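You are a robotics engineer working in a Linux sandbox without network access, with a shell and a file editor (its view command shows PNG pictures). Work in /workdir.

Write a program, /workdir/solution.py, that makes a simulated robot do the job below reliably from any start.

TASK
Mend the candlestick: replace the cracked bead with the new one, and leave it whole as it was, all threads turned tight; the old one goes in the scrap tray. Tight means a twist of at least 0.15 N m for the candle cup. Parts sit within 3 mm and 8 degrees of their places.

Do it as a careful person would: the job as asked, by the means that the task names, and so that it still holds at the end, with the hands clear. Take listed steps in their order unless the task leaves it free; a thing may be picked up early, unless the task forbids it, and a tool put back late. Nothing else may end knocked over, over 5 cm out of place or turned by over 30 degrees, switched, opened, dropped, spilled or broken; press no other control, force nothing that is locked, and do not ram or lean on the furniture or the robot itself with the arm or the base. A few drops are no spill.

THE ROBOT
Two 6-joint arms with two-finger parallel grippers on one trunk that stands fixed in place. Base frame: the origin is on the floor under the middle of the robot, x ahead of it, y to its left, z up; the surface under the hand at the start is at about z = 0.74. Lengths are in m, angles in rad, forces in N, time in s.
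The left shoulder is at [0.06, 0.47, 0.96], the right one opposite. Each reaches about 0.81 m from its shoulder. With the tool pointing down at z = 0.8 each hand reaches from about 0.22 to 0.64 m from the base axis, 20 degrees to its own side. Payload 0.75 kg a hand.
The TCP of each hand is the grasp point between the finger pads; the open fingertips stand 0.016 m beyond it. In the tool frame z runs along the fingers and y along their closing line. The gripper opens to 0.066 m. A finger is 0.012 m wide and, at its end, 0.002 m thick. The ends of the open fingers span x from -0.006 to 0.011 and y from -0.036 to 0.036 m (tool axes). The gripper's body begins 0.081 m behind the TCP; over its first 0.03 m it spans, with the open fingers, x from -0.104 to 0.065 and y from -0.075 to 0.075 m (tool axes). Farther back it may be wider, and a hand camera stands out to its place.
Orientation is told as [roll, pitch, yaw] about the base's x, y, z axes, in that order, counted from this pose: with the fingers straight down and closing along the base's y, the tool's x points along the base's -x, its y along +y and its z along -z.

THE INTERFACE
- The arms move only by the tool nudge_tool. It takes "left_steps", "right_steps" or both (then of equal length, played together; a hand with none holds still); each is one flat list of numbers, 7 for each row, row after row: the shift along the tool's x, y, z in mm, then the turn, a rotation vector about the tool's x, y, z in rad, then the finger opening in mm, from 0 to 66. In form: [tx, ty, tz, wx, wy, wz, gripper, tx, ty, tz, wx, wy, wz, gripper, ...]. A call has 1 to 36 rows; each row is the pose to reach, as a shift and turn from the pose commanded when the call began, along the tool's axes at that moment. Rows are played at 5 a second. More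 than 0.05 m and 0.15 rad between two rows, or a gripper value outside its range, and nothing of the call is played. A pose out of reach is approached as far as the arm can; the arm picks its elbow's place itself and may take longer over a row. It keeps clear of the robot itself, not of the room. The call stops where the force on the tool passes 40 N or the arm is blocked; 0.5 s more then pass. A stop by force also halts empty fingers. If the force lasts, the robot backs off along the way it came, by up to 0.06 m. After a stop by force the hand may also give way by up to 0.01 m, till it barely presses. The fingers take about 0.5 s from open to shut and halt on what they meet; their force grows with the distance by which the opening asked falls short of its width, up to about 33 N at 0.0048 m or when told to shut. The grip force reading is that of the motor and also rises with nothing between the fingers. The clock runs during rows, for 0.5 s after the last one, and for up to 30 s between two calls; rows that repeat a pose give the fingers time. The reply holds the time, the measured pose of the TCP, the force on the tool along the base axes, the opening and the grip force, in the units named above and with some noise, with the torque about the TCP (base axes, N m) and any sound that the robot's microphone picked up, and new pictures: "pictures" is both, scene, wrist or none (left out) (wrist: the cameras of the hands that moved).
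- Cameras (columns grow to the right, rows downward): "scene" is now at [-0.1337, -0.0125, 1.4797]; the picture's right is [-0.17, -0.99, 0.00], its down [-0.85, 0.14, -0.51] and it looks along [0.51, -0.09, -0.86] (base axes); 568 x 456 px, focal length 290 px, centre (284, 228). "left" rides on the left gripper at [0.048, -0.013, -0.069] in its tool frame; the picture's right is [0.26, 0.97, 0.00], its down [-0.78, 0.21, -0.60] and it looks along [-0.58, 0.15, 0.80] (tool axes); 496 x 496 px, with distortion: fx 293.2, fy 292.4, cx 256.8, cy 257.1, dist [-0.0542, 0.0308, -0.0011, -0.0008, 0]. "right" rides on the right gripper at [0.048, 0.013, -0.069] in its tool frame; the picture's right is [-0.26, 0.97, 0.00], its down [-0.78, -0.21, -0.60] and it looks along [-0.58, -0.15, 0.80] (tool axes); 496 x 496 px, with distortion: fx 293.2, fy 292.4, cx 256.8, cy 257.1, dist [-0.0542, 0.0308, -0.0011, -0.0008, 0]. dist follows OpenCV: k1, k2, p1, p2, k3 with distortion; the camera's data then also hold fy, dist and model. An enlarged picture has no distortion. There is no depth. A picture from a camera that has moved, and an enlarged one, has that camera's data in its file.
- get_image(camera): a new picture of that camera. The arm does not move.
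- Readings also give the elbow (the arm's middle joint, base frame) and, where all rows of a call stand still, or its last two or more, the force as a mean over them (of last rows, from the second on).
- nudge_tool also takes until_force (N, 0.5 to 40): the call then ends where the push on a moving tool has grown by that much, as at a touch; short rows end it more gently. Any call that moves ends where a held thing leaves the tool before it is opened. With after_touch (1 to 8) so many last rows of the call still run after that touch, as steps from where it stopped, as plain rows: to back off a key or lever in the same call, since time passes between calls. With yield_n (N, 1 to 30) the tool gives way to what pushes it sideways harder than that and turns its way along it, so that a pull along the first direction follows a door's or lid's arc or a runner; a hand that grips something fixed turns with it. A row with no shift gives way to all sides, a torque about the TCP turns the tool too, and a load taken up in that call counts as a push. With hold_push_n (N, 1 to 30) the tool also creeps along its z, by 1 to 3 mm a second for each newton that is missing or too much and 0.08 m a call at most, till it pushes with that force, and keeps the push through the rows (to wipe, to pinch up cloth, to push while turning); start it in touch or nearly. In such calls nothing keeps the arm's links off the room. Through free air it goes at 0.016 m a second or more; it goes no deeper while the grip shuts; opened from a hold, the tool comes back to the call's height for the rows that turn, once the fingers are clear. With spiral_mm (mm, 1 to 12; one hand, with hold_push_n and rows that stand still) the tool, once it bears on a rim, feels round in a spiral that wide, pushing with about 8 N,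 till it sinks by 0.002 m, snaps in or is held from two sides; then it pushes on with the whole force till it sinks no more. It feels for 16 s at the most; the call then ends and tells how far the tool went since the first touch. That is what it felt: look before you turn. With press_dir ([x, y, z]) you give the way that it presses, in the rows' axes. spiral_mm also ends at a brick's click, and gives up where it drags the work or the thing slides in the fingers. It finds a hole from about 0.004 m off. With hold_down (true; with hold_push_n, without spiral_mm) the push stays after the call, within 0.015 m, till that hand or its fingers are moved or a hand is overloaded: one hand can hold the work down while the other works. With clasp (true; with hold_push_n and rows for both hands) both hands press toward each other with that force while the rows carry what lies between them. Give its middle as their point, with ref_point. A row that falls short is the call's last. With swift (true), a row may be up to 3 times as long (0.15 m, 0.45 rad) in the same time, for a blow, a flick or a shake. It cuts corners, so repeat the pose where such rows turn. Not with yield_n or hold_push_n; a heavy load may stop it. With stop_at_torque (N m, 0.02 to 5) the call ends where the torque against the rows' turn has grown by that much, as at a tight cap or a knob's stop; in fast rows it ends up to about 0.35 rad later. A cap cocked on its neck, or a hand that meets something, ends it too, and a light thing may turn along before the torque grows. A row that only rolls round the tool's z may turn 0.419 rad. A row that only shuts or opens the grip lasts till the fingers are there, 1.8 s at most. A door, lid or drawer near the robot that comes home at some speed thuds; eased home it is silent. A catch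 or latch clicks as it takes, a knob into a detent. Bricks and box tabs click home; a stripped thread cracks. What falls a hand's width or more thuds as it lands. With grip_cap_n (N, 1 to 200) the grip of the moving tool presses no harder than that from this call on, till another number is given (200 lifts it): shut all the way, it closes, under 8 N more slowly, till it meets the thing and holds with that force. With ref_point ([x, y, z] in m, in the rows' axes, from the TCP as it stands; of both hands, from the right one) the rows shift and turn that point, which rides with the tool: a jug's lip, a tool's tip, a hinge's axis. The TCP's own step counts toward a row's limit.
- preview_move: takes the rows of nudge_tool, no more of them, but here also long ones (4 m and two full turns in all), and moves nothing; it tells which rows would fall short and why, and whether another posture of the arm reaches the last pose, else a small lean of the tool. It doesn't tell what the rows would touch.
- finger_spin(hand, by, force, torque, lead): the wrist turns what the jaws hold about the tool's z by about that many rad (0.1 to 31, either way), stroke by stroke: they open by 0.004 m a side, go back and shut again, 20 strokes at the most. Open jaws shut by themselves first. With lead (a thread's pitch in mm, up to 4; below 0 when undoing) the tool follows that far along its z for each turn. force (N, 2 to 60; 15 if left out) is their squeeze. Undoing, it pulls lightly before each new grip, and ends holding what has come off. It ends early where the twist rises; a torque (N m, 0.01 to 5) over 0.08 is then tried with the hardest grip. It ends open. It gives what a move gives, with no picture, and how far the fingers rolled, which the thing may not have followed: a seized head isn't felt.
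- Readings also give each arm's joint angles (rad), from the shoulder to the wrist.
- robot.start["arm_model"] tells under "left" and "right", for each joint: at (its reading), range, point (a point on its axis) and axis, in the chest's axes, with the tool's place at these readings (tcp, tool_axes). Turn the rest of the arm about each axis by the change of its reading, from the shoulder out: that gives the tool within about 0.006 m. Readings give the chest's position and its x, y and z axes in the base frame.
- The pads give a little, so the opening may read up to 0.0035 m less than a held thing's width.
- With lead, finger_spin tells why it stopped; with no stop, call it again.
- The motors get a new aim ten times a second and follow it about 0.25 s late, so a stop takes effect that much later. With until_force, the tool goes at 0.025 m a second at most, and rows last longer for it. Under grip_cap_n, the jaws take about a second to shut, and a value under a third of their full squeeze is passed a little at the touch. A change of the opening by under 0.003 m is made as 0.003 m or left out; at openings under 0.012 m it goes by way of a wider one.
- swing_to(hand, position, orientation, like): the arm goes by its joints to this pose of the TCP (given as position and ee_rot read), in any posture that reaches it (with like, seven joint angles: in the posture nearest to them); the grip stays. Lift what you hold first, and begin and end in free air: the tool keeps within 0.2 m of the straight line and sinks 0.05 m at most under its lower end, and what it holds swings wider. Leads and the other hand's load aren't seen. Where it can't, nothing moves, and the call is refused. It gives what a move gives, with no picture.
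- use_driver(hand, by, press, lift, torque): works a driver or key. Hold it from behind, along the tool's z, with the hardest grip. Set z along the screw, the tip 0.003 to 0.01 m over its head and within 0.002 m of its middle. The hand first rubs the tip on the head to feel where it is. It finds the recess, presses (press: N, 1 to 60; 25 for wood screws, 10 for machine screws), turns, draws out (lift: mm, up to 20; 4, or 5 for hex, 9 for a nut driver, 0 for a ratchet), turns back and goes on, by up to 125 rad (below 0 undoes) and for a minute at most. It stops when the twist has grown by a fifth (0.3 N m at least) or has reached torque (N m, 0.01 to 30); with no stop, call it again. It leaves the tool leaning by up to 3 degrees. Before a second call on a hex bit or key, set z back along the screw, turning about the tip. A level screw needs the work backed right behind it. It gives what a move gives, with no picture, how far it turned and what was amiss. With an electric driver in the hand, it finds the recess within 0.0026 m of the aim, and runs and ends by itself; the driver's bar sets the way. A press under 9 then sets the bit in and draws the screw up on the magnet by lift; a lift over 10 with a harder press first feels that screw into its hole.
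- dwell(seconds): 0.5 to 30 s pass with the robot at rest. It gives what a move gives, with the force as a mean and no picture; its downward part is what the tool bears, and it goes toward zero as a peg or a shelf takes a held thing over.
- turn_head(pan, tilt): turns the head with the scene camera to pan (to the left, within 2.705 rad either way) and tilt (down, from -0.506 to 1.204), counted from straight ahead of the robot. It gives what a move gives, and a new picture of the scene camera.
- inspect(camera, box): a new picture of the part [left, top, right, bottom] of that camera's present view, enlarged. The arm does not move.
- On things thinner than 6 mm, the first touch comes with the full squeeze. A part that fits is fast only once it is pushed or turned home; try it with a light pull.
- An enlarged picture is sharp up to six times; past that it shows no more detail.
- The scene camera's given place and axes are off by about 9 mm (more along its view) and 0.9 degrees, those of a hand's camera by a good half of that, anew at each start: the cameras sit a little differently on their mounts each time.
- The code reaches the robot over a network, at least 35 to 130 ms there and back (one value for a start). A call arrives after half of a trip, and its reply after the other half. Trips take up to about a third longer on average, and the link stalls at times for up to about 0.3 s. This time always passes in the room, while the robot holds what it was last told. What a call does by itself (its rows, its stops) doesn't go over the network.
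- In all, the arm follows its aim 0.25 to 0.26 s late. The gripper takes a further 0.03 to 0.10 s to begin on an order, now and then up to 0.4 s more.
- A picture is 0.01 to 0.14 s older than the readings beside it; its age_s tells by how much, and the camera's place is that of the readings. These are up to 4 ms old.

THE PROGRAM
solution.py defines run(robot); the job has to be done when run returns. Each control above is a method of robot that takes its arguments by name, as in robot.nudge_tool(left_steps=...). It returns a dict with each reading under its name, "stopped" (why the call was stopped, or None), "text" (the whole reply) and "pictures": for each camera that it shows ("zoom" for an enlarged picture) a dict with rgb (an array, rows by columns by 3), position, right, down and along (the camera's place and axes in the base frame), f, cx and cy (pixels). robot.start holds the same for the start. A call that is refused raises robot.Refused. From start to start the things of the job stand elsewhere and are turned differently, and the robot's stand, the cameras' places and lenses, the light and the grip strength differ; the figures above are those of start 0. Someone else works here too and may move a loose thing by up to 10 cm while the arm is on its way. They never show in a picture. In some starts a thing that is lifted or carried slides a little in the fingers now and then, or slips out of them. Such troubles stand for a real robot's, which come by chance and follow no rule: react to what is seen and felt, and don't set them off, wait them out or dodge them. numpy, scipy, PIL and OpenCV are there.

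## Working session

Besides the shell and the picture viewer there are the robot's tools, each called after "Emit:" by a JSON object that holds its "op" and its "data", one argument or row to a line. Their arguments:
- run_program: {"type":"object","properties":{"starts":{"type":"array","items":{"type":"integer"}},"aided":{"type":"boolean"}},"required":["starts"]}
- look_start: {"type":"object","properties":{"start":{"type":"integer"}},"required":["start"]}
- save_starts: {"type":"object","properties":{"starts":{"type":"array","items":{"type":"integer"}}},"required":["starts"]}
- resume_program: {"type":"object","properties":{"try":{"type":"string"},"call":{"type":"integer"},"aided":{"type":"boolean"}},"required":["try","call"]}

Start 0 reads:
t: 0.0
left_position: [0.3321, 0.1178, 0.9897]
left_ee_rot: [0.011, 0.007, -0.001]
left_contact_force: [0.3, 0.1, 0.5]
left_wrist_torque: [0.03, -0.04, 0.02]
left_finger_gap: 0.066
left_grasp_force: 0.1
left_joint angles: [0.913, 0.318, 0.0, 1.377, 0.0, 1.461, 0.909]
left_elbow: [0.152, 0.3509, 1.2259]
right_position: [0.2618, -0.1217, 1.0771]
right_ee_rot: [-0.014, 0.007, 0.002]
right_contact_force: [0.8, 0.3, 0.2]
right_wrist_torque: [0.0, 0.01, -0.01]
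right_finger_gap: 0.066
right_grasp_force: 0.0
right_joint angles: [1.045, 0.162, 0.0, 1.307, 0.0, 1.688, 1.042]
right_elbow: [0.1139, -0.377, 1.2459]
chest position: [0.0, -0.0001, 0.96]
chest axes: [[1.0, 0.0, 0.0], [0.0, 1.0, 0.0], [0.0, 0.0, 1.0]]
head pan, tilt: [-0.168, 1.03]
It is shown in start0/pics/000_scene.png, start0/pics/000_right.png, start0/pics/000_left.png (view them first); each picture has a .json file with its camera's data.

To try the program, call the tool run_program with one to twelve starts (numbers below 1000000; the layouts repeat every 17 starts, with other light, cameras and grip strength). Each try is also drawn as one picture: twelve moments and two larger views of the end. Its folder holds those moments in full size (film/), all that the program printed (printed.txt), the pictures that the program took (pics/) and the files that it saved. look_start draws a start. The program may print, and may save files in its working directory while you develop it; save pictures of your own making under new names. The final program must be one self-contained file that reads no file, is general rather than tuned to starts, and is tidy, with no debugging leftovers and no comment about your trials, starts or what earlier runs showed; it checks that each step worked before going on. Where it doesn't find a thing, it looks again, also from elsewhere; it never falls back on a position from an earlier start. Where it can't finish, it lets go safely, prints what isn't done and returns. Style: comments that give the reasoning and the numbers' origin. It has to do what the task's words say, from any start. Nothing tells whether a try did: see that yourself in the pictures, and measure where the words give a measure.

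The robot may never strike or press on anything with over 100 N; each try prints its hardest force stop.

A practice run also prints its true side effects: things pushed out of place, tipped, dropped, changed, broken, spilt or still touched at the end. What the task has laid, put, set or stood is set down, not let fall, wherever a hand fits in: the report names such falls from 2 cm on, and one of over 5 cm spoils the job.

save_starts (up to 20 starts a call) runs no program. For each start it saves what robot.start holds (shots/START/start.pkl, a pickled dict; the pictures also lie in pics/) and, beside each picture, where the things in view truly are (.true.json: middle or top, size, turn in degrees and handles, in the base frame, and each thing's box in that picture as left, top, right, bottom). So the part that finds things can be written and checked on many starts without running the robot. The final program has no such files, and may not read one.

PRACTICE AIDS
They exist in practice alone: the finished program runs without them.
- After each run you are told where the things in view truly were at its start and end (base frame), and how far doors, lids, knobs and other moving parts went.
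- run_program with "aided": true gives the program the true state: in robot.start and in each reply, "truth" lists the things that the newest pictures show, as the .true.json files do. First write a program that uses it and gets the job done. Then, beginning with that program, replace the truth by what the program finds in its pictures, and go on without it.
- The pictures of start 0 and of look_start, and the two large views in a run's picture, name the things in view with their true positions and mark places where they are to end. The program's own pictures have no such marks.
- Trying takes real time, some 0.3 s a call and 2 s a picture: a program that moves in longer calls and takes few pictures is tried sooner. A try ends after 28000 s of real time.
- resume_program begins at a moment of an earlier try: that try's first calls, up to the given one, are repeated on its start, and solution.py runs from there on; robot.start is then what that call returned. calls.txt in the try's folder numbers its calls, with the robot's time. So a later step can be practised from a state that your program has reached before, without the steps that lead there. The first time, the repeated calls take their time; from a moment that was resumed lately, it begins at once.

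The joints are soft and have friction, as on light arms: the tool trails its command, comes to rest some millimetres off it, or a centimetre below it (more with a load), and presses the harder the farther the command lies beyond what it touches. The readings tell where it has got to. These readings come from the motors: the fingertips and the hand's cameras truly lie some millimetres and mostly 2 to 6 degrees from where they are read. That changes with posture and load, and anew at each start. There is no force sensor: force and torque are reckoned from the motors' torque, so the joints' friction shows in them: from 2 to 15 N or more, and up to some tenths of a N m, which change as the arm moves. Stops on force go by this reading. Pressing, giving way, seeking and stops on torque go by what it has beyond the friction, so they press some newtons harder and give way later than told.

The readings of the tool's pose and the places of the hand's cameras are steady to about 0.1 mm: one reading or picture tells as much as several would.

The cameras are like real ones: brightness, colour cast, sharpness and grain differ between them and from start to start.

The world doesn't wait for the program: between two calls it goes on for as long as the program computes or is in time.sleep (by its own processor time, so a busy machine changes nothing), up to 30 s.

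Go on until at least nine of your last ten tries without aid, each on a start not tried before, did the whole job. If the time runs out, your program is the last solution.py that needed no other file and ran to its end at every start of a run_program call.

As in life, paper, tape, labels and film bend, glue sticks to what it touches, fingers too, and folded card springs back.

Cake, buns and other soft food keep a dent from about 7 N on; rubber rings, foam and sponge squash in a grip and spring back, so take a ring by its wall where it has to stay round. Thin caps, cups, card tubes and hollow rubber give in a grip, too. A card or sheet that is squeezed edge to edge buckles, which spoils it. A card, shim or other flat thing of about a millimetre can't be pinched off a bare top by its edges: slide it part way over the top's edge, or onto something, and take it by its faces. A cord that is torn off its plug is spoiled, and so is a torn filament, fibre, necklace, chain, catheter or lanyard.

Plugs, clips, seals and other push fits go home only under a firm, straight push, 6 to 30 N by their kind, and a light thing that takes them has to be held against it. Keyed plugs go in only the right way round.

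```bash
cd /workdir; ls -laR . | head -50; cat start0/pics/*.json; nproc; free -g; python3 --version; python3 -c "import cv2, scipy, numpy; print(cv2.__version__, scipy.__version__, numpy.__version__)"; pip list 2>/dev/null
```

```text
.:
total 16
drwxr-xr-x  4 agent agent 4096 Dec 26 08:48 .
drwxr-xr-x 22 root  root  4096 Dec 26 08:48 ..
drwxr-xr-x  2 agent agent 4096 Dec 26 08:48 pics
drwxr-xr-x  3 agent agent 4096 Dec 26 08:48 start0

./pics:
total 8
drwxr-xr-x 2 agent agent 4096 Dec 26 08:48 .
drwxr-xr-x 4 agent agent 4096 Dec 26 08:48 ..

./start0:
total 12
drwxr-xr-x 3 agent agent 4096 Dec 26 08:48 .
drwxr-xr-x 4 agent agent 4096 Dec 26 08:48 ..
drwxr-xr-x 2 agent agent 4096 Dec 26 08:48 pics

./start0/pics:
total 1036
drwxr-xr-x 2 agent agent   4096 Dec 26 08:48 .
drwxr-xr-x 3 agent agent   4096 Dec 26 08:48 ..
-rw-r--r-- 1 agent agent    275 Jan  1  1970 000_left.json
-rw-r--r-- 1 agent agent 306633 Jan  1  1970 000_left.png
-rw-r--r-- 1 agent agent    281 Jan  1  1970 000_right.json
-rw-r--r-- 1 agent agent 331971 Jan  1  1970 000_right.png
-rw-r--r-- 1 agent agent    201 Jan  1  1970 000_scene.json
-rw-r--r-- 1 agent agent 395949 Jan  1  1970 000_scene.png
{"position": [0.2846, 0.1058, 1.0587], "right": [-0.2537, 0.9673, 0.012], "down": [0.781, 0.1975, 0.5925], "along": [0.5707, 0.1597, -0.8055], "f": 293.2, "cx": 256.8, "cy": 257.1, "fy": 292.4, "dist": [-0.0542, 0.0308, -0.0011, -0.0008, 0], "model": "radial", "age_s": 0.05}{"position": [0.2134, -0.1094, 1.1477], "right": [0.2537, 0.9672, -0.0147], "down": [0.7805, -0.1958, 0.5936], "along": [0.5713, -0.1621, -0.8046], "f": 293.2, "cx": 256.8, "cy": 257.1, "fy": 292.4, "dist": [-0.0542, 0.0308, -0.0011, -0.0008, 0], "model": "radial", "age_s": 0.051}{"position": [-0.1337, -0.0125, 1.4797], "right": [-0.1676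, -0.9859, 0.0], "down": [-0.8455, 0.1437, -0.5144], "along": [0.5071, -0.0862, -0.8576], "f": 290.2, "cx": 284.0, "cy": 228.0, "age_s": 0.037}2
               total        used        free      shared  buff/cache   available
Mem:               3           0           3           0           0           3
Swap:              0           0           0
Python 3.13.15
4.12.0 1.16.1 2.3.5
```

View /workdir/start0/pics/000_scene.png

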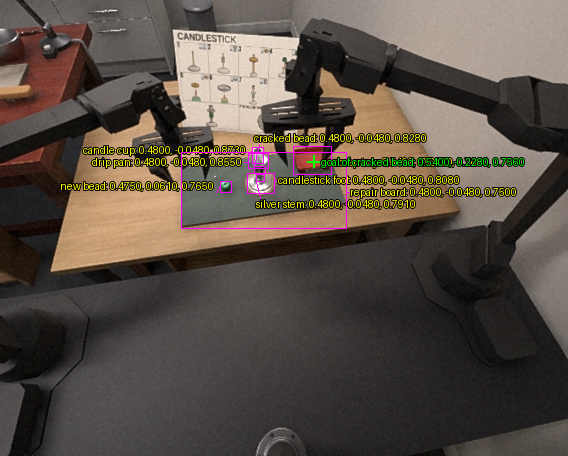

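View /workdir/start0/pics/000_left.png

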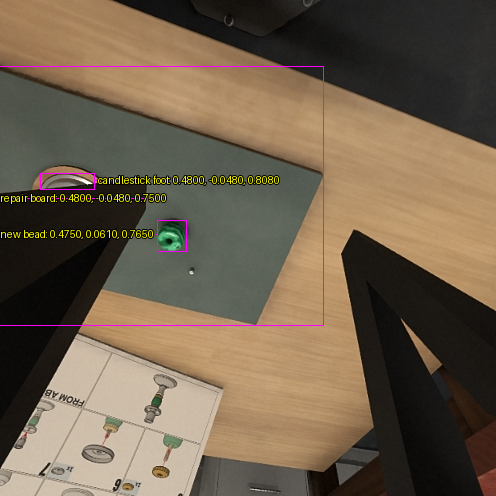

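View /workdir/start0/pics/000_right.png

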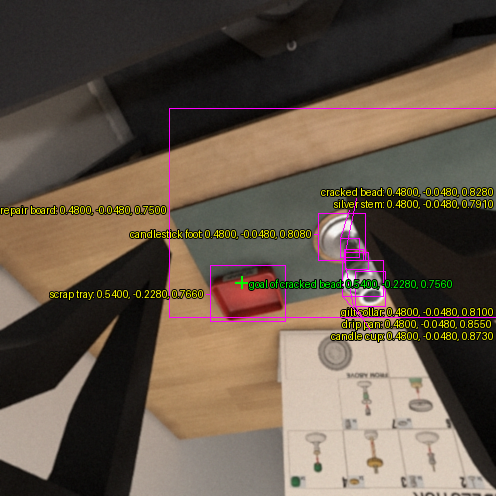

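Emit:
{"op": "save_starts", "data": {
  "starts": [0,1,2,3,4,5,6,7,8,9,10,11,12,13,14,15,16]
}}

```text
shots/0: start.pkl, pics/000_scene.true.json, pics/000_right.true.json, pics/000_left.true.json
shots/1: start.pkl, pics/000_scene.true.json, pics/000_right.true.json, pics/000_left.true.json
shots/2: start.pkl, pics/000_scene.true.json, pics/000_right.true.json, pics/000_left.true.json
shots/3: start.pkl, pics/000_scene.true.json, pics/000_right.true.json, pics/000_left.true.json
shots/4: start.pkl, pics/000_scene.true.json, pics/000_right.true.json, pics/000_left.true.json
shots/5: start.pkl, pics/000_scene.true.json, pics/000_right.true.json, pics/000_left.true.json
shots/6: start.pkl, pics/000_scene.true.json, pics/000_right.true.json, pics/000_left.true.json
shots/7: start.pkl, pics/000_scene.true.json, pics/000_right.true.json, pics/000_left.true.json
shots/8: start.pkl, pics/000_scene.true.json, pics/000_right.true.json, pics/000_left.true.json
shots/9: start.pkl, pics/000_scene.true.json, pics/000_right.true.json, pics/000_left.true.json
shots/10: start.pkl, pics/000_scene.true.json, pics/000_right.true.json, pics/000_left.true.json
shots/11: start.pkl, pics/000_scene.true.json, pics/000_right.true.json, pics/000_left.true.json
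shots/12: start.pkl, pics/000_scene.true.json, pics/000_right.true.json, pics/000_left.true.json
shots/13: start.pkl, pics/000_scene.true.json, pics/000_right.true.json, pics/000_left.true.json
shots/14: start.pkl, pics/000_scene.true.json, pics/000_right.true.json, pics/000_left.true.json
shots/15: start.pkl, pics/000_scene.true.json, pics/000_right.true.json, pics/000_left.true.json
shots/16: start.pkl, pics/000_scene.true.json, pics/000_right.true.json, pics/000_left.true.json
```

```bash
cd /workdir; ls -R shots/0; cat shots/0/pics/000_scene.true.json; echo; cat shots/0/pics/000_right.true.json; echo; python3 -c "
import pickle
s=pickle.load(open('shots/0/start.pkl','rb'))
for k,v in s.items():
    if k=='pictures':
        for c,p in v.items(): print(c,{a:(b if a!='rgb' else b.shape) for a,b in p.items()})
    else: print(k,':',v)
"
```

```text
shots/0:
pics
start.pkl

shots/0/pics:
000_left.json
000_left.png
000_left.true.json
000_right.json
000_right.png
000_right.true.json
000_scene.json
000_scene.png
000_scene.true.json
{"time_s": 0.0, "things": [{"name": "silver stem", "centre": [0.48, -0.048, 0.791], "size": [0.023, 0.023, 0.03], "yaw": -90.0, "tilt": 0, "foot_top_z": [0.776, 0.806], "box": [256, 174, 264, 181]}, {"name": "gilt collar", "centre": [0.48, -0.048, 0.81], "size": [0.027, 0.027, 0.009], "yaw": -90.0, "tilt": 0, "foot_top_z": [0.806, 0.815]}, {"name": "new bead", "centre": [0.475, 0.061, 0.765], "size": [0.032, 0.032, 0.026], "yaw": -132.0, "tilt": 0, "foot_top_z": [0.752, 0.778], "box": [220, 181, 231, 192]}, {"name": "drip pan", "centre": [0.48, -0.048, 0.855], "size": [0.056, 0.056, 0.011], "yaw": -90.0, "tilt": 0, "foot_top_z": [0.85, 0.861], "box": [248, 153, 268, 168]}, {"name": "candle cup", "centre": [0.48, -0.048, 0.873], "size": [0.027,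 0.027, 0.038], "yaw": -90.0, "tilt": 0, "foot_top_z": [0.854, 0.892], "box": [252, 147, 263, 163]}, {"name": "cracked bead", "centre": [0.48, -0.048, 0.828], "size": [0.032, 0.032, 0.026], "yaw": -90.0, "tilt": 0, "foot_top_z": [0.815, 0.841], "box": [254, 166, 265, 173]}, {"name": "candle scrap", "top": [0.54, -0.228, 0.756], "size": [0.104, 0.084], "yaw": -90.0}, {"name": "candlestick foot", "centre": [0.48, -0.048, 0.808], "size": [0.084, 0.084, 0.113], "yaw": -90.0, "tilt": 0, "foot_top_z": [0.752, 0.865], "box": [247, 173, 274, 193]}, {"name": "repair board", "centre": [0.48, -0.048, 0.75], "size": [0.5, 0.24, 0.02], "yaw": -90.0, "tilt": 0, "foot_top_z": [0.74, 0.76], "box": [181, 152, 346, 228]}, {"name": "scrap tray", "centre": [0.54, -0.228, 0.766], "size": [0.11, 0.09, 0.028], "yaw": -90.0, "tilt": 0, "foot_top_z": [0.752, 0.78], "box": [293, 146, 331, 174]}]}
{"time_s": 0.0, "things": [{"name": "silver stem", "centre": [0.48, -0.048, 0.791], "size": [0.023, 0.023, 0.03], "yaw": -90.0, "tilt": 0, "foot_top_z": [0.776, 0.806], "box": [340, 238, 359, 257]}, {"name": "gilt collar", "centre": [0.48, -0.048, 0.81], "size": [0.027, 0.027, 0.009], "yaw": -90.0, "tilt": 0, "foot_top_z": [0.806, 0.815], "box": [344, 249, 363, 260]}, {"name": "new bead", "centre": [0.475, 0.061, 0.765], "size": [0.032, 0.032, 0.026], "yaw": -132.0, "tilt": 0, "foot_top_z": [0.752, 0.778]}, {"name": "drip pan", "centre": [0.48, -0.048, 0.855], "size": [0.056, 0.056, 0.011], "yaw": -90.0, "tilt": 0, "foot_top_z": [0.85, 0.861], "box": [342, 260, 383, 296]}, {"name": "candle cup", "centre": [0.48, -0.048, 0.873], "size": [0.027, 0.027, 0.038], "yaw": -90.0, "tilt": 0, "foot_top_z": [0.854, 0.892], "box": [355, 271, 385, 306]}, {"name": "cracked bead", "centre": [0.48, -0.048, 0.828], "size":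 [0.032, 0.032, 0.026], "yaw": -90.0, "tilt": 0, "foot_top_z": [0.815, 0.841], "box": [345, 252, 368, 269]}, {"name": "candle scrap", "top": [0.54, -0.228, 0.756], "size": [0.104, 0.084], "yaw": -90.0}, {"name": "candlestick foot", "centre": [0.48, -0.048, 0.808], "size": [0.084, 0.084, 0.113], "yaw": -90.0, "tilt": 0, "foot_top_z": [0.752, 0.865], "box": [318, 213, 365, 260]}, {"name": "repair board", "centre": [0.48, -0.048, 0.75], "size": [0.5, 0.24, 0.02], "yaw": -90.0, "tilt": 0, "foot_top_z": [0.74, 0.76], "box": [169, 108, 514, 317]}, {"name": "scrap tray", "centre": [0.54, -0.228, 0.766], "size": [0.11, 0.09, 0.028], "yaw": -90.0, "tilt": 0, "foot_top_z": [0.752, 0.78], "box": [210, 265, 285, 321]}]}
stopped : None
text : t: 0.0
left_position: [0.3321, 0.1178, 0.9897]
left_ee_rot: [0.011, 0.007, -0.001]
left_contact_force: [0.3, 0.1, 0.5]
left_wrist_torque: [0.03, -0.04, 0.02]
left_finger_gap: 0.066
left_grasp_force: 0.1
left_joint angles: [0.913, 0.318, 0.0, 1.377, 0.0, 1.461, 0.909]
left_elbow: [0.152, 0.3509, 1.2259]
right_position: [0.2618, -0.1217, 1.0771]
right_ee_rot: [-0.014, 0.007, 0.002]
right_contact_force: [0.8, 0.3, 0.2]
right_wrist_torque: [0.0, 0.01, -0.01]
right_finger_gap: 0.066
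right_grasp_force: 0.0
right_joint angles: [1.045, 0.162, 0.0, 1.307, 0.0, 1.688, 1.042]
right_elbow: [0.1139, -0.377, 1.2459]
chest position: [0.0, -0.0001, 0.96]
chest axes: [[1.0, 0.0, 0.0], [0.0, 1.0, 0.0], [0.0, 0.0, 1.0]]
head pan, tilt: [-0.168, 1.03]
t : 0.0
left_position : [0.3321, 0.1178, 0.9897]
left_ee_rot : [0.011, 0.007, -0.001]
left_contact_force : [0.3, 0.1, 0.5]
left_wrist_torque : [0.03, -0.04, 0.02]
left_finger_gap : 0.066
left_grasp_force : 0.1
left_joint angles : [0.913, 0.318, 0.0, 1.377, 0.0, 1.461, 0.909]
left_elbow : [0.152, 0.3509, 1.2259]
right_position : [0.2618, -0.1217, 1.0771]
right_ee_rot : [-0.014, 0.007, 0.002]
right_contact_force : [0.8, 0.3, 0.2]
right_wrist_torque : [0.0, 0.01, -0.01]
right_finger_gap : 0.066
right_grasp_force : 0.0
right_joint angles : [1.045, 0.162, 0.0, 1.307, 0.0, 1.688, 1.042]
right_elbow : [0.1139, -0.377, 1.2459]
chest position : [0.0, -0.0001, 0.96]
chest axes : [[1.0, 0.0, 0.0], [0.0, 1.0, 0.0], [0.0, 0.0, 1.0]]
head pan, tilt : [-0.168, 1.03]
scene {'position': array([-0.1337, -0.0125,  1.4797]), 'right': array([-0.1676, -0.9859,  0.    ]), 'down': array([-0.8455,  0.1437, -0.5144]), 'along': array([ 0.5071, -0.0862, -0.8576]), 'f': 290.2, 'cx': 284.0, 'cy': 228.0, 'age_s': 0.037, 'rgb': (456, 568, 3)}
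right {'position': array([ 0.2134, -0.1094,  1.1477]), 'right': array([ 0.2537,  0.9672, -0.0147]), 'down': array([ 0.7805, -0.1958,  0.5936]), 'along': array([ 0.5713, -0.1621, -0.8046]), 'f': 293.2, 'cx': 256.8, 'cy': 257.1, 'fy': 292.4, 'dist': array([-0.0542,  0.0308, -0.0011, -0.0008,  0.    ]), 'model': 'radial', 'age_s': 0.051, 'rgb': (496, 496, 3)}
left {'position': array([0.2846, 0.1058, 1.0587]), 'right': array([-0.2537,  0.9673,  0.012 ]), 'down': array([0.781 , 0.1975, 0.5925]), 'along': array([ 0.5707,  0.1597, -0.8055]), 'f': 293.2, 'cx': 256.8, 'cy': 257.1, 'fy': 292.4, 'dist': array([-0.0542,  0.0308, -0.0011, -0.0008,  0.    ]), 'model': 'radial', 'age_s': 0.05, 'rgb': (496, 496, 3)}
arm_model : {'left': {'at': [0.91298, 0.31695, 0.00017, 1.37741, 0.00052, 1.46032, 0.91001], 'range': [[-3.05433, 3.05433], [-1.81514, 1.22173], [0.0, 0.0], [0.03491, 3.10669], [-3.05433, 3.05433], [-1.8326, 2.19911], [-3.05433, 3.05433]], 'point': [[0.06, 0.47, -0.048], [0.06, 0.47, 0.0], [0.06, 0.47, 0.0], [0.1518, 0.3512, 0.2665], [0.2731, 0.1942, 0.2418], [0.3338, 0.1156, 0.2295], [0.3329, 0.1167, 0.1247]], 'axis': [[0.0, 0.0, -1.0], [0.7913, 0.6114, 0.0], [0.0, 0.0, 0.0], [0.7913, 0.6114, 0.0], [-0.6068, 0.7853, 0.1234], [0.7913, 0.6115, -0.0005], [0.0084, -0.0102, 0.9999]], 'slides': [False, False, False, False, False, False, False], 'tcp': [0.3322, 0.1177, 0.0297], 'tool_axes': [[-1.0, 0.0021, 0.0077], [0.0021, 0.9999, 0.0102], [-0.0076, 0.0102, -0.9999]]}, 'right': {'at': [1.04598, 0.16179, 0.0, 1.30778, -0.00017, 1.68738, 1.04266], 'range': [[-3.05433, 3.05433], [-1.81514, 1.22173], [0.0, 0.0], [0.03491, 3.10669], [-3.05433, 3.05433], [-1.8326, 2.19911], [-3.05433, 3.05433]], 'point': [[0.06, -0.47, -0.048], [0.06, -0.47, 0.0], [0.06, -0.47, 0.0], [0.1137, -0.3773,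 0.2865], [0.2134, -0.2051, 0.3067], [0.2632, -0.119, 0.3168], [0.2624, -0.1204, 0.2121]], 'axis': [[0.0, 0.0, 1.0], [-0.8654, 0.5011, 0.0], [0.0, 0.0, 0.0], [-0.8654, 0.5011, 0.0], [0.4985, 0.861, 0.101], [-0.8654, 0.5011, -0.0002], [-0.0075, -0.0134, -0.9999]], 'slides': [False, False, False, False, False, False, False], 'tcp': [0.2618, -0.1217, 0.1171], 'tool_axes': [[-1.0, -0.0024, 0.0068], [-0.0025, 0.9999, -0.0134], [-0.0068, -0.0134, -0.9999]]}}
```

```bash
cd /workdir; python3 -c "
import json,pickle
for i in range(17):
    d={}
    for c in ['scene','left','right']:
        for t in json.load(open(f'shots/{i}/pics/000_{c}.true.json'))['things']: d[t['name']]=t
    s=pickle.load(open(f'shots/{i}/start.pkl','rb'))
    print('---',i, s['left_position'],s['right_position'],s['head pan, tilt'], s['chest position'], s['pictures']['scene']['position'], s['pictures']['scene']['f'],s['pictures']['left']['f'])
    for n,t in d.items(): print('   ',n,t.get('centre',t.get('top')),t['size'],t['yaw'],t.get('foot_top_z'))
"
python3 -c "
from PIL import Image
W=Image.new('RGB',(4*480,5*400))
for i in range(17):
    im=Image.open(f'/workdir/shots/{i}/pics/000_scene.png').crop((160,20,400,220)).resize((480,400),Image.LANCZOS)
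    W.paste(im,((i%4)*480,(i//4)*400))
W.save('/workdir/m.png')"
```

```text
--- 0 [0.3321, 0.1178, 0.9897] [0.2618, -0.1217, 1.0771] [-0.168, 1.03] [0.0, -0.0001, 0.96] [-0.1337 -0.0125  1.4797] 290.2 293.2
    silver stem [0.48, -0.048, 0.791] [0.023, 0.023, 0.03] -90.0 [0.776, 0.806]
    gilt collar [0.48, -0.048, 0.81] [0.027, 0.027, 0.009] -90.0 [0.806, 0.815]
    new bead [0.475, 0.061, 0.765] [0.032, 0.032, 0.026] -132.0 [0.752, 0.778]
    drip pan [0.48, -0.048, 0.855] [0.056, 0.056, 0.011] -90.0 [0.85, 0.861]
    candle cup [0.48, -0.048, 0.873] [0.027, 0.027, 0.038] -90.0 [0.854, 0.892]
    cracked bead [0.48, -0.048, 0.828] [0.032, 0.032, 0.026] -90.0 [0.815, 0.841]
    candle scrap [0.54, -0.228, 0.756] [0.104, 0.084] -90.0 None
    candlestick foot [0.48, -0.048, 0.808] [0.084, 0.084, 0.113] -90.0 [0.752, 0.865]
    repair board [0.48, -0.048, 0.75] [0.5, 0.24, 0.02] -90.0 [0.74, 0.76]
    scrap tray [0.54, -0.228, 0.766] [0.11, 0.09, 0.028] -90.0 [0.752, 0.78]
--- 1 [0.3401, 0.0938, 0.9888] [0.2913, -0.1994, 1.106] [-0.347, 0.876] [0.0001, 0.0, 0.9599] [-0.127 -0.029  1.492] 236.3 293.2
    silver stem [0.38, -0.048, 0.791] [0.023, 0.023, 0.03] -90.0 [0.776, 0.806]
    gilt collar [0.38, -0.048, 0.81] [0.027, 0.027, 0.009] -90.0 [0.806, 0.815]
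    new bead [0.388, 0.09, 0.765] [0.032, 0.032, 0.026] 30.0 [0.752, 0.778]
    drip pan [0.38, -0.048, 0.855] [0.056, 0.056, 0.011] -90.0 [0.85, 0.861]
    candle cup [0.38, -0.048, 0.873] [0.027, 0.027, 0.038] -90.0 [0.854, 0.892]
    cracked bead [0.38, -0.048, 0.828] [0.032, 0.032, 0.026] -90.0 [0.815, 0.841]
    candle scrap [0.44, -0.228, 0.756] [0.104, 0.084] -90.0 None
    candlestick foot [0.38, -0.048, 0.808] [0.084, 0.084, 0.113] -90.0 [0.752, 0.865]
    repair board [0.38, -0.048, 0.75] [0.5, 0.24, 0.02] -90.0 [0.74, 0.76]
    scrap tray [0.44, -0.228, 0.766] [0.11, 0.09, 0.028] -90.0 [0.752, 0.78]
--- 2 [0.348, 0.0536, 0.9878] [0.3664, -0.1994, 1.0265] [0.042, 1.04] [0.0001, 0.0001, 0.96] [-0.1335  0.0031  1.479 ] 258.4 293.2
    silver stem [0.38, -0.048, 0.791] [0.023, 0.023, 0.03] -90.0 [0.776, 0.806]
    gilt collar [0.38, -0.048, 0.81] [0.027, 0.027, 0.009] -90.0 [0.806, 0.815]
    new bead [0.481, 0.002, 0.765] [0.032, 0.032, 0.026] 122.0 [0.752, 0.778]
    drip pan [0.38, -0.048, 0.855] [0.056, 0.056, 0.011] -90.0 [0.85, 0.861]
    candle cup [0.38, -0.048, 0.873] [0.027, 0.027, 0.038] -90.0 [0.854, 0.892]
    cracked bead [0.38, -0.048, 0.828] [0.032, 0.032, 0.026] -90.0 [0.815, 0.841]
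    candle scrap [0.44, -0.228, 0.756] [0.104, 0.084] -90.0 None
    candlestick foot [0.38, -0.048, 0.808] [0.084, 0.084, 0.113] -90.0 [0.752, 0.865]
    repair board [0.38, -0.048, 0.75] [0.5, 0.24, 0.02] -90.0 [0.74, 0.76]
    scrap tray [0.44, -0.228, 0.766] [0.11, 0.09, 0.028] -90.0 [0.752, 0.78]
    candlestick leaflet [0.731, -0.024, 0.873] [0.42, 0.193, 0.265] -93.0 [0.74, 1.005]
--- 3 [0.277, 0.0818, 1.0654] [0.379, -0.172, 0.989] [-0.19, 0.674] [0.0, -0.0, 0.96] [-0.1127 -0.0181  1.5105] 247.6 293.2
    silver stem [0.48, -0.048, 0.791] [0.023, 0.023, 0.03] -90.0 [0.776, 0.806]
    gilt collar [0.48, -0.048, 0.81] [0.027, 0.027, 0.009] -90.0 [0.806, 0.815]
    new bead [0.486, 0.093, 0.765] [0.032, 0.032, 0.026] 168.0 [0.752, 0.778]
    drip pan [0.48, -0.048, 0.855] [0.056, 0.056, 0.011] -90.0 [0.85, 0.861]
    candle cup [0.48, -0.048, 0.873] [0.027, 0.027, 0.038] -90.0 [0.854, 0.892]
    cracked bead [0.48, -0.048, 0.828] [0.032, 0.032, 0.026] -90.0 [0.815, 0.841]
    candle scrap [0.54, -0.228, 0.756] [0.104, 0.084] -90.0 None
    candlestick foot [0.48, -0.048, 0.808] [0.084, 0.084, 0.113] -90.0 [0.752, 0.865]
    scrap tray [0.54, -0.228, 0.766] [0.11, 0.09, 0.028] -90.0 [0.752, 0.78]
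    repair board [0.48, -0.048, 0.75] [0.5, 0.24, 0.02] -90.0 [0.74, 0.76]
--- 4 [0.351, 0.0291, 0.9878] [0.4579, -0.3406, 1.0148] [-0.4, 1.04] [0.0, -0.0001, 0.9599] [-0.1392 -0.0286  1.479 ] 269.4 293.2
    silver stem [0.38, -0.098, 0.791] [0.023, 0.023, 0.03] -90.0 [0.776, 0.806]
    gilt collar [0.38, -0.098, 0.81] [0.027, 0.027, 0.009] -90.0 [0.806, 0.815]
    new bead [0.413, -0.009, 0.765] [0.032, 0.032, 0.026] -179.0 [0.752, 0.778]
    drip pan [0.38, -0.098, 0.855] [0.056, 0.056, 0.011] -90.0 [0.85, 0.861]
    candle cup [0.38, -0.098, 0.873] [0.027, 0.027, 0.038] -90.0 [0.854, 0.892]
    cracked bead [0.38, -0.098, 0.828] [0.032, 0.032, 0.026] -90.0 [0.815, 0.841]
    candle scrap [0.44, -0.278, 0.756] [0.104, 0.084] -90.0 None
    scrap tray [0.44, -0.278, 0.766] [0.11, 0.09, 0.028] -90.0 [0.752, 0.78]
    candlestick foot [0.38, -0.098, 0.808] [0.084, 0.084, 0.113] -90.0 [0.752, 0.865]
    repair board [0.38, -0.098, 0.75] [0.5, 0.24, 0.02] -90.0 [0.74, 0.76]
    candlestick leaflet [0.723, -0.015, 0.873] [0.42, 0.193, 0.265] -75.0 [0.74, 1.005]
--- 5 [0.2802, 0.0698, 1.058] [0.3197, -0.15, 1.0624] [-0.408, 0.808] [-0.0001, -0.0, 0.96] [-0.1252 -0.0354  1.498 ] 259.3 293.2
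    silver stem [0.43, -0.048, 0.791] [0.023, 0.023, 0.03] -90.0 [0.776, 0.806]
    gilt collar [0.43, -0.048, 0.81] [0.027, 0.027, 0.009] -90.0 [0.806, 0.815]
    new bead [0.401, 0.081, 0.765] [0.032, 0.032, 0.026] -102.0 [0.752, 0.778]
    drip pan [0.43, -0.048, 0.855] [0.056, 0.056, 0.011] -90.0 [0.85, 0.861]
    candle cup [0.43, -0.048, 0.873] [0.027, 0.027, 0.038] -90.0 [0.854, 0.892]
    cracked bead [0.43, -0.048, 0.828] [0.032, 0.032, 0.026] -90.0 [0.815, 0.841]
    candle scrap [0.49, -0.228, 0.756] [0.104, 0.084] -90.0 None
    candlestick foot [0.43, -0.048, 0.808] [0.084, 0.084, 0.113] -90.0 [0.752, 0.865]
    repair board [0.43, -0.048, 0.75] [0.5, 0.24, 0.02] -90.0 [0.74, 0.76]
    scrap tray [0.49, -0.228, 0.766] [0.11, 0.09, 0.028] -90.0 [0.752, 0.78]
--- 6 [0.3487, 0.0488, 0.9877] [0.3935, -0.2628, 1.0459] [-0.164, 0.843] [0.0001, -0.0001, 0.96] [-0.1212 -0.0142  1.4948] 279.2 293.2
    silver stem [0.48, -0.098, 0.791] [0.023, 0.023, 0.03] -90.0 [0.776, 0.806]
    gilt collar [0.48, -0.098, 0.81] [0.027, 0.027, 0.009] -90.0 [0.806, 0.815]
    new bead [0.538, 0.005, 0.765] [0.032, 0.032, 0.026] -144.0 [0.752, 0.778]
    drip pan [0.48, -0.098, 0.855] [0.056, 0.056, 0.011] -90.0 [0.85, 0.861]
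    candle cup [0.48, -0.098, 0.873] [0.027, 0.027, 0.038] -90.0 [0.854, 0.892]
    cracked bead [0.48, -0.098, 0.828] [0.032, 0.032, 0.026] -90.0 [0.815, 0.841]
    candle scrap [0.54, -0.278, 0.756] [0.104, 0.084] -90.0 None
    candlestick foot [0.48, -0.098, 0.808] [0.084, 0.084, 0.113] -90.0 [0.752, 0.865]
    repair board [0.48, -0.098, 0.75] [0.5, 0.24, 0.02] -90.0 [0.74, 0.76]
    scrap tray [0.54, -0.278, 0.766] [0.11, 0.09, 0.028] -90.0 [0.752, 0.78]
--- 7 [0.3502, 0.0391, 1.0253] [0.3606, -0.2975, 1.0552] [-0.159, 1.031] [0.0, -0.0001, 0.96] [-0.1338 -0.0118  1.4796] 256.3 293.2
    silver stem [0.33, -0.098, 0.791] [0.023, 0.023, 0.03] -90.0 [0.776, 0.806]
    gilt collar [0.33, -0.098, 0.81] [0.027, 0.027, 0.009] -90.0 [0.806, 0.815]
    new bead [0.418, 0.018, 0.765] [0.032, 0.032, 0.026] 95.0 [0.752, 0.778]
    drip pan [0.33, -0.098, 0.855] [0.056, 0.056, 0.011] -90.0 [0.85, 0.861]
    candle cup [0.33, -0.098, 0.873] [0.027, 0.027, 0.038] -90.0 [0.854, 0.892]
    cracked bead [0.33, -0.098, 0.828] [0.032, 0.032, 0.026] -90.0 [0.815, 0.841]
    candle scrap [0.39, -0.278, 0.756] [0.104, 0.084] -90.0 None
    candlestick foot [0.33, -0.098, 0.808] [0.084, 0.084, 0.113] -90.0 [0.752, 0.865]
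    scrap tray [0.39, -0.278, 0.766] [0.11, 0.09, 0.028] -90.0 [0.752, 0.78]
    repair board [0.33, -0.098, 0.75] [0.5, 0.24, 0.02] -90.0 [0.74, 0.76]
    candlestick leaflet [0.681, -0.018, 0.873] [0.42, 0.193, 0.265] -85.0 [0.74, 1.005]
--- 8 [0.3498, 0.0403, 1.0241] [0.3601, -0.211, 1.0106] [-0.03, 1.004] [0.0003, 0.0002, 0.96] [-0.1308 -0.0023  1.4817] 271.1 293.2
    silver stem [0.48, -0.098, 0.791] [0.023, 0.023, 0.03] -90.0 [0.776, 0.806]
    gilt collar [0.48, -0.098, 0.81] [0.027, 0.027, 0.009] -90.0 [0.806, 0.815]
    new bead [0.442, 0.056, 0.765] [0.032, 0.032, 0.026] 45.0 [0.752, 0.778]
    drip pan [0.48, -0.098, 0.855] [0.056, 0.056, 0.011] -90.0 [0.85, 0.861]
    candle cup [0.48, -0.098, 0.873] [0.027, 0.027, 0.038] -90.0 [0.854, 0.892]
    cracked bead [0.48, -0.098, 0.828] [0.032, 0.032, 0.026] -90.0 [0.815, 0.841]
    candle scrap [0.54, -0.278, 0.756] [0.104, 0.084] -90.0 None
    candlestick foot [0.48, -0.098, 0.808] [0.084, 0.084, 0.113] -90.0 [0.752, 0.865]
    repair board [0.48, -0.098, 0.75] [0.5, 0.24, 0.02] -90.0 [0.74, 0.76]
    scrap tray [0.54, -0.278, 0.766] [0.11, 0.09, 0.028] -90.0 [0.752, 0.78]
--- 9 [0.3468, 0.0615, 1.0099] [0.3357, -0.2488, 1.1035] [-0.552, 0.831] [-0.0001, -0.0001, 0.96] [-0.1323 -0.046   1.4959] 234.2 293.2
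    silver stem [0.33, -0.098, 0.791] [0.023, 0.023, 0.03] -90.0 [0.776, 0.806]
    gilt collar [0.33, -0.098, 0.81] [0.027, 0.027, 0.009] -90.0 [0.806, 0.815]
    new bead [0.302, 0.018, 0.765] [0.032, 0.032, 0.026] -12.0 [0.752, 0.778]
    drip pan [0.33, -0.098, 0.855] [0.056, 0.056, 0.011] -90.0 [0.85, 0.861]
    candle cup [0.33, -0.098, 0.873] [0.027, 0.027, 0.038] -90.0 [0.854, 0.892]
    cracked bead [0.33, -0.098, 0.828] [0.032, 0.032, 0.026] -90.0 [0.815, 0.841]
    candle scrap [0.39, -0.278, 0.756] [0.104, 0.084] -90.0 None
    candlestick foot [0.33, -0.098, 0.808] [0.084, 0.084, 0.113] -90.0 [0.752, 0.865]
    repair board [0.33, -0.098, 0.75] [0.5, 0.24, 0.02] -90.0 [0.74, 0.76]
    scrap tray [0.39, -0.278, 0.766] [0.11, 0.09, 0.028] -90.0 [0.752, 0.78]
    candlestick leaflet [0.684, -0.162, 0.873] [0.42, 0.193, 0.265] -95.0 [0.74, 1.005]
--- 10 [0.2825, 0.0598, 1.0725] [0.3178, -0.1542, 1.0634] [-0.291, 0.644] [-0.0001, 0.0002, 0.96] [-0.1139 -0.0278  1.5132] 239.4 293.2
    silver stem [0.43, -0.048, 0.791] [0.023, 0.023, 0.03] -90.0 [0.776, 0.806]
    gilt collar [0.43, -0.048, 0.81] [0.027, 0.027, 0.009] -90.0 [0.806, 0.815]
    new bead [0.544, 0.083, 0.765] [0.032, 0.032, 0.026] 160.0 [0.752, 0.778]
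    drip pan [0.43, -0.048, 0.855] [0.056, 0.056, 0.011] -90.0 [0.85, 0.861]
    candle cup [0.43, -0.048, 0.873] [0.027, 0.027, 0.038] -90.0 [0.854, 0.892]
    cracked bead [0.43, -0.048, 0.828] [0.032, 0.032, 0.026] -90.0 [0.815, 0.841]
    candle scrap [0.49, -0.228, 0.756] [0.104, 0.084] -90.0 None
    candlestick foot [0.43, -0.048, 0.808] [0.084, 0.084, 0.113] -90.0 [0.752, 0.865]
    scrap tray [0.49, -0.228, 0.766] [0.11, 0.09, 0.028] -90.0 [0.752, 0.78]
    repair board [0.43, -0.048, 0.75] [0.5, 0.24, 0.02] -90.0 [0.74, 0.76]
--- 11 [0.3472, 0.0626, 0.9885] [0.3168, -0.1555, 1.0695] [0.162, 1.049] [0.0, -0.0, 0.9601] [-0.1351  0.0118  1.4783] 226.4 293.2
    silver stem [0.38, -0.048, 0.791] [0.023, 0.023, 0.03] -90.0 [0.776, 0.806]
    gilt collar [0.38, -0.048, 0.81] [0.027, 0.027, 0.009] -90.0 [0.806, 0.815]
    new bead [0.497, 0.063, 0.765] [0.032, 0.032, 0.026] -29.0 [0.752, 0.778]
    drip pan [0.38, -0.048, 0.855] [0.056, 0.056, 0.011] -90.0 [0.85, 0.861]
    candle cup [0.38, -0.048, 0.873] [0.027, 0.027, 0.038] -90.0 [0.854, 0.892]
    cracked bead [0.38, -0.048, 0.828] [0.032, 0.032, 0.026] -90.0 [0.815, 0.841]
    candle scrap [0.44, -0.228, 0.756] [0.104, 0.084] -90.0 None
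    candlestick foot [0.38, -0.048, 0.808] [0.084, 0.084, 0.113] -90.0 [0.752, 0.865]
    repair board [0.38, -0.048, 0.75] [0.5, 0.24, 0.02] -90.0 [0.74, 0.76]
    scrap tray [0.44, -0.228, 0.766] [0.11, 0.09, 0.028] -90.0 [0.752, 0.78]
    candlestick leaflet [0.719, 0.012, 0.873] [0.42, 0.193, 0.265] -84.0 [0.74, 1.005]
--- 12 [0.3509, 0.0287, 0.9879] [0.4101, -0.4016, 1.0282] [-0.103, 0.972] [0.0001, 0.0, 0.9602] [-0.1288 -0.0081  1.4842] 226.2 293.2
    silver stem [0.38, -0.098, 0.791] [0.023, 0.023, 0.03] -90.0 [0.776, 0.806]
    gilt collar [0.38, -0.098, 0.81] [0.027, 0.027, 0.009] -90.0 [0.806, 0.815]
    new bead [0.421, -0.005, 0.765] [0.032, 0.032, 0.026] 66.0 [0.752, 0.778]
    drip pan [0.38, -0.098, 0.855] [0.056, 0.056, 0.011] -90.0 [0.85, 0.861]
    candle cup [0.38, -0.098, 0.873] [0.027, 0.027, 0.038] -90.0 [0.854, 0.892]
    cracked bead [0.38, -0.098, 0.828] [0.032, 0.032, 0.026] -90.0 [0.815, 0.841]
    candle scrap [0.44, -0.278, 0.756] [0.104, 0.084] -90.0 None
    candlestick foot [0.38, -0.098, 0.808] [0.084, 0.084, 0.113] -90.0 [0.752, 0.865]
    repair board [0.38, -0.098, 0.75] [0.5, 0.24, 0.02] -90.0 [0.74, 0.76]
    scrap tray [0.44, -0.278, 0.766] [0.11, 0.09, 0.028] -90.0 [0.752, 0.78]
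    candlestick leaflet [0.711, -0.069, 0.873] [0.42, 0.193, 0.265] -100.0 [0.74, 1.005]
--- 13 [0.3451, 0.0697, 0.9888] [0.3191, -0.1513, 1.0219] [0.044, 0.92] [-0.0, -0.0001, 0.96] [-0.1249  0.0037  1.4883] 292.4 293.2
    silver stem [0.43, -0.048, 0.791] [0.023, 0.023, 0.03] -90.0 [0.776, 0.806]
    gilt collar [0.43, -0.048, 0.81] [0.027, 0.027, 0.009] -90.0 [0.806, 0.815]
    new bead [0.43, 0.123, 0.765] [0.032, 0.032, 0.026] -108.0 [0.752, 0.778]
    drip pan [0.43, -0.048, 0.855] [0.056, 0.056, 0.011] -90.0 [0.85, 0.861]
    candle cup [0.43, -0.048, 0.873] [0.027, 0.027, 0.038] -90.0 [0.854, 0.892]
    cracked bead [0.43, -0.048, 0.828] [0.032, 0.032, 0.026] -90.0 [0.815, 0.841]
    candle scrap [0.49, -0.228, 0.756] [0.104, 0.084] -90.0 None
    candlestick foot [0.43, -0.048, 0.808] [0.084, 0.084, 0.113] -90.0 [0.752, 0.865]
    repair board [0.43, -0.048, 0.75] [0.5, 0.24, 0.02] -90.0 [0.74, 0.76]
    scrap tray [0.49, -0.228, 0.766] [0.11, 0.09, 0.028] -90.0 [0.752, 0.78]
--- 14 [0.3343, 0.1133, 0.9891] [0.4104, -0.2796, 1.052] [-0.087, 0.953] [0.0001, -0.0002, 0.9599] [-0.1274 -0.007   1.4858] 235.0 293.2
    silver stem [0.38, -0.048, 0.791] [0.023, 0.023, 0.03] -90.0 [0.776, 0.806]
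    gilt collar [0.38, -0.048, 0.81] [0.027, 0.027, 0.009] -90.0 [0.806, 0.815]
    new bead [0.458, 0.096, 0.765] [0.032, 0.032, 0.026] -64.0 [0.752, 0.778]
    drip pan [0.38, -0.048, 0.855] [0.056, 0.056, 0.011] -90.0 [0.85, 0.861]
    candle cup [0.38, -0.048, 0.873] [0.027, 0.027, 0.038] -90.0 [0.854, 0.892]
    cracked bead [0.38, -0.048, 0.828] [0.032, 0.032, 0.026] -90.0 [0.815, 0.841]
    candle scrap [0.44, -0.228, 0.756] [0.104, 0.084] -90.0 None
    candlestick foot [0.38, -0.048, 0.808] [0.084, 0.084, 0.113] -90.0 [0.752, 0.865]
    repair board [0.38, -0.048, 0.75] [0.5, 0.24, 0.02] -90.0 [0.74, 0.76]
    scrap tray [0.44, -0.228, 0.766] [0.11, 0.09, 0.028] -90.0 [0.752, 0.78]
    candlestick leaflet [0.734, 0.055, 0.873] [0.42, 0.193, 0.265] -83.0 [0.74, 1.005]
--- 15 [0.3321, 0.1176, 0.9891] [0.2591, -0.1283, 1.0893] [-0.216, 1.087] [-0.0, 0.0002, 0.96] [-0.1387 -0.015   1.4756] 216.7 293.2
    silver stem [0.48, -0.048, 0.791] [0.023, 0.023, 0.03] -90.0 [0.776, 0.806]
    gilt collar [0.48, -0.048, 0.81] [0.027, 0.027, 0.009] -90.0 [0.806, 0.815]
    new bead [0.519, 0.15, 0.765] [0.032, 0.032, 0.026] 60.0 [0.752, 0.778]
    drip pan [0.48, -0.048, 0.855] [0.056, 0.056, 0.011] -90.0 [0.85, 0.861]
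    candle cup [0.48, -0.048, 0.873] [0.027, 0.027, 0.038] -90.0 [0.854, 0.892]
    cracked bead [0.48, -0.048, 0.828] [0.032, 0.032, 0.026] -90.0 [0.815, 0.841]
    candle scrap [0.54, -0.228, 0.756] [0.104, 0.084] -90.0 None
    candlestick foot [0.48, -0.048, 0.808] [0.084, 0.084, 0.113] -90.0 [0.752, 0.865]
    repair board [0.48, -0.048, 0.75] [0.5, 0.24, 0.02] -90.0 [0.74, 0.76]
    scrap tray [0.54, -0.228, 0.766] [0.11, 0.09, 0.028] -90.0 [0.752, 0.78]
--- 16 [0.3505, 0.0343, 0.9873] [0.4054, -0.3808, 1.0671] [-0.377, 0.86] [-0.0, 0.0, 0.9601] [-0.1271 -0.0316  1.4933] 284.7 293.2
    silver stem [0.38, -0.148, 0.791] [0.023, 0.023, 0.03] -90.0 [0.776, 0.806]
    gilt collar [0.38, -0.148, 0.81] [0.027, 0.027, 0.009] -90.0 [0.806, 0.815]
    new bead [0.355, 0.049, 0.765] [0.032, 0.032, 0.026] -90.0 [0.752, 0.778]
    drip pan [0.38, -0.148, 0.855] [0.056, 0.056, 0.011] -90.0 [0.85, 0.861]
    candle cup [0.38, -0.148, 0.873] [0.027, 0.027, 0.038] -90.0 [0.854, 0.892]
    cracked bead [0.38, -0.148, 0.828] [0.032, 0.032, 0.026] -90.0 [0.815, 0.841]
    candle scrap [0.44, -0.328, 0.756] [0.104, 0.084] -90.0 None
    candlestick foot [0.38, -0.148, 0.808] [0.084, 0.084, 0.113] -90.0 [0.752, 0.865]
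    repair board [0.38, -0.148, 0.75] [0.5, 0.24, 0.02] -90.0 [0.74, 0.76]
    scrap tray [0.44, -0.328, 0.766] [0.11, 0.09, 0.028] -90.0 [0.752, 0.78]
    candlestick leaflet [0.716, -0.122, 0.873] [0.42, 0.193, 0.265] -75.0 [0.74, 1.005]
```

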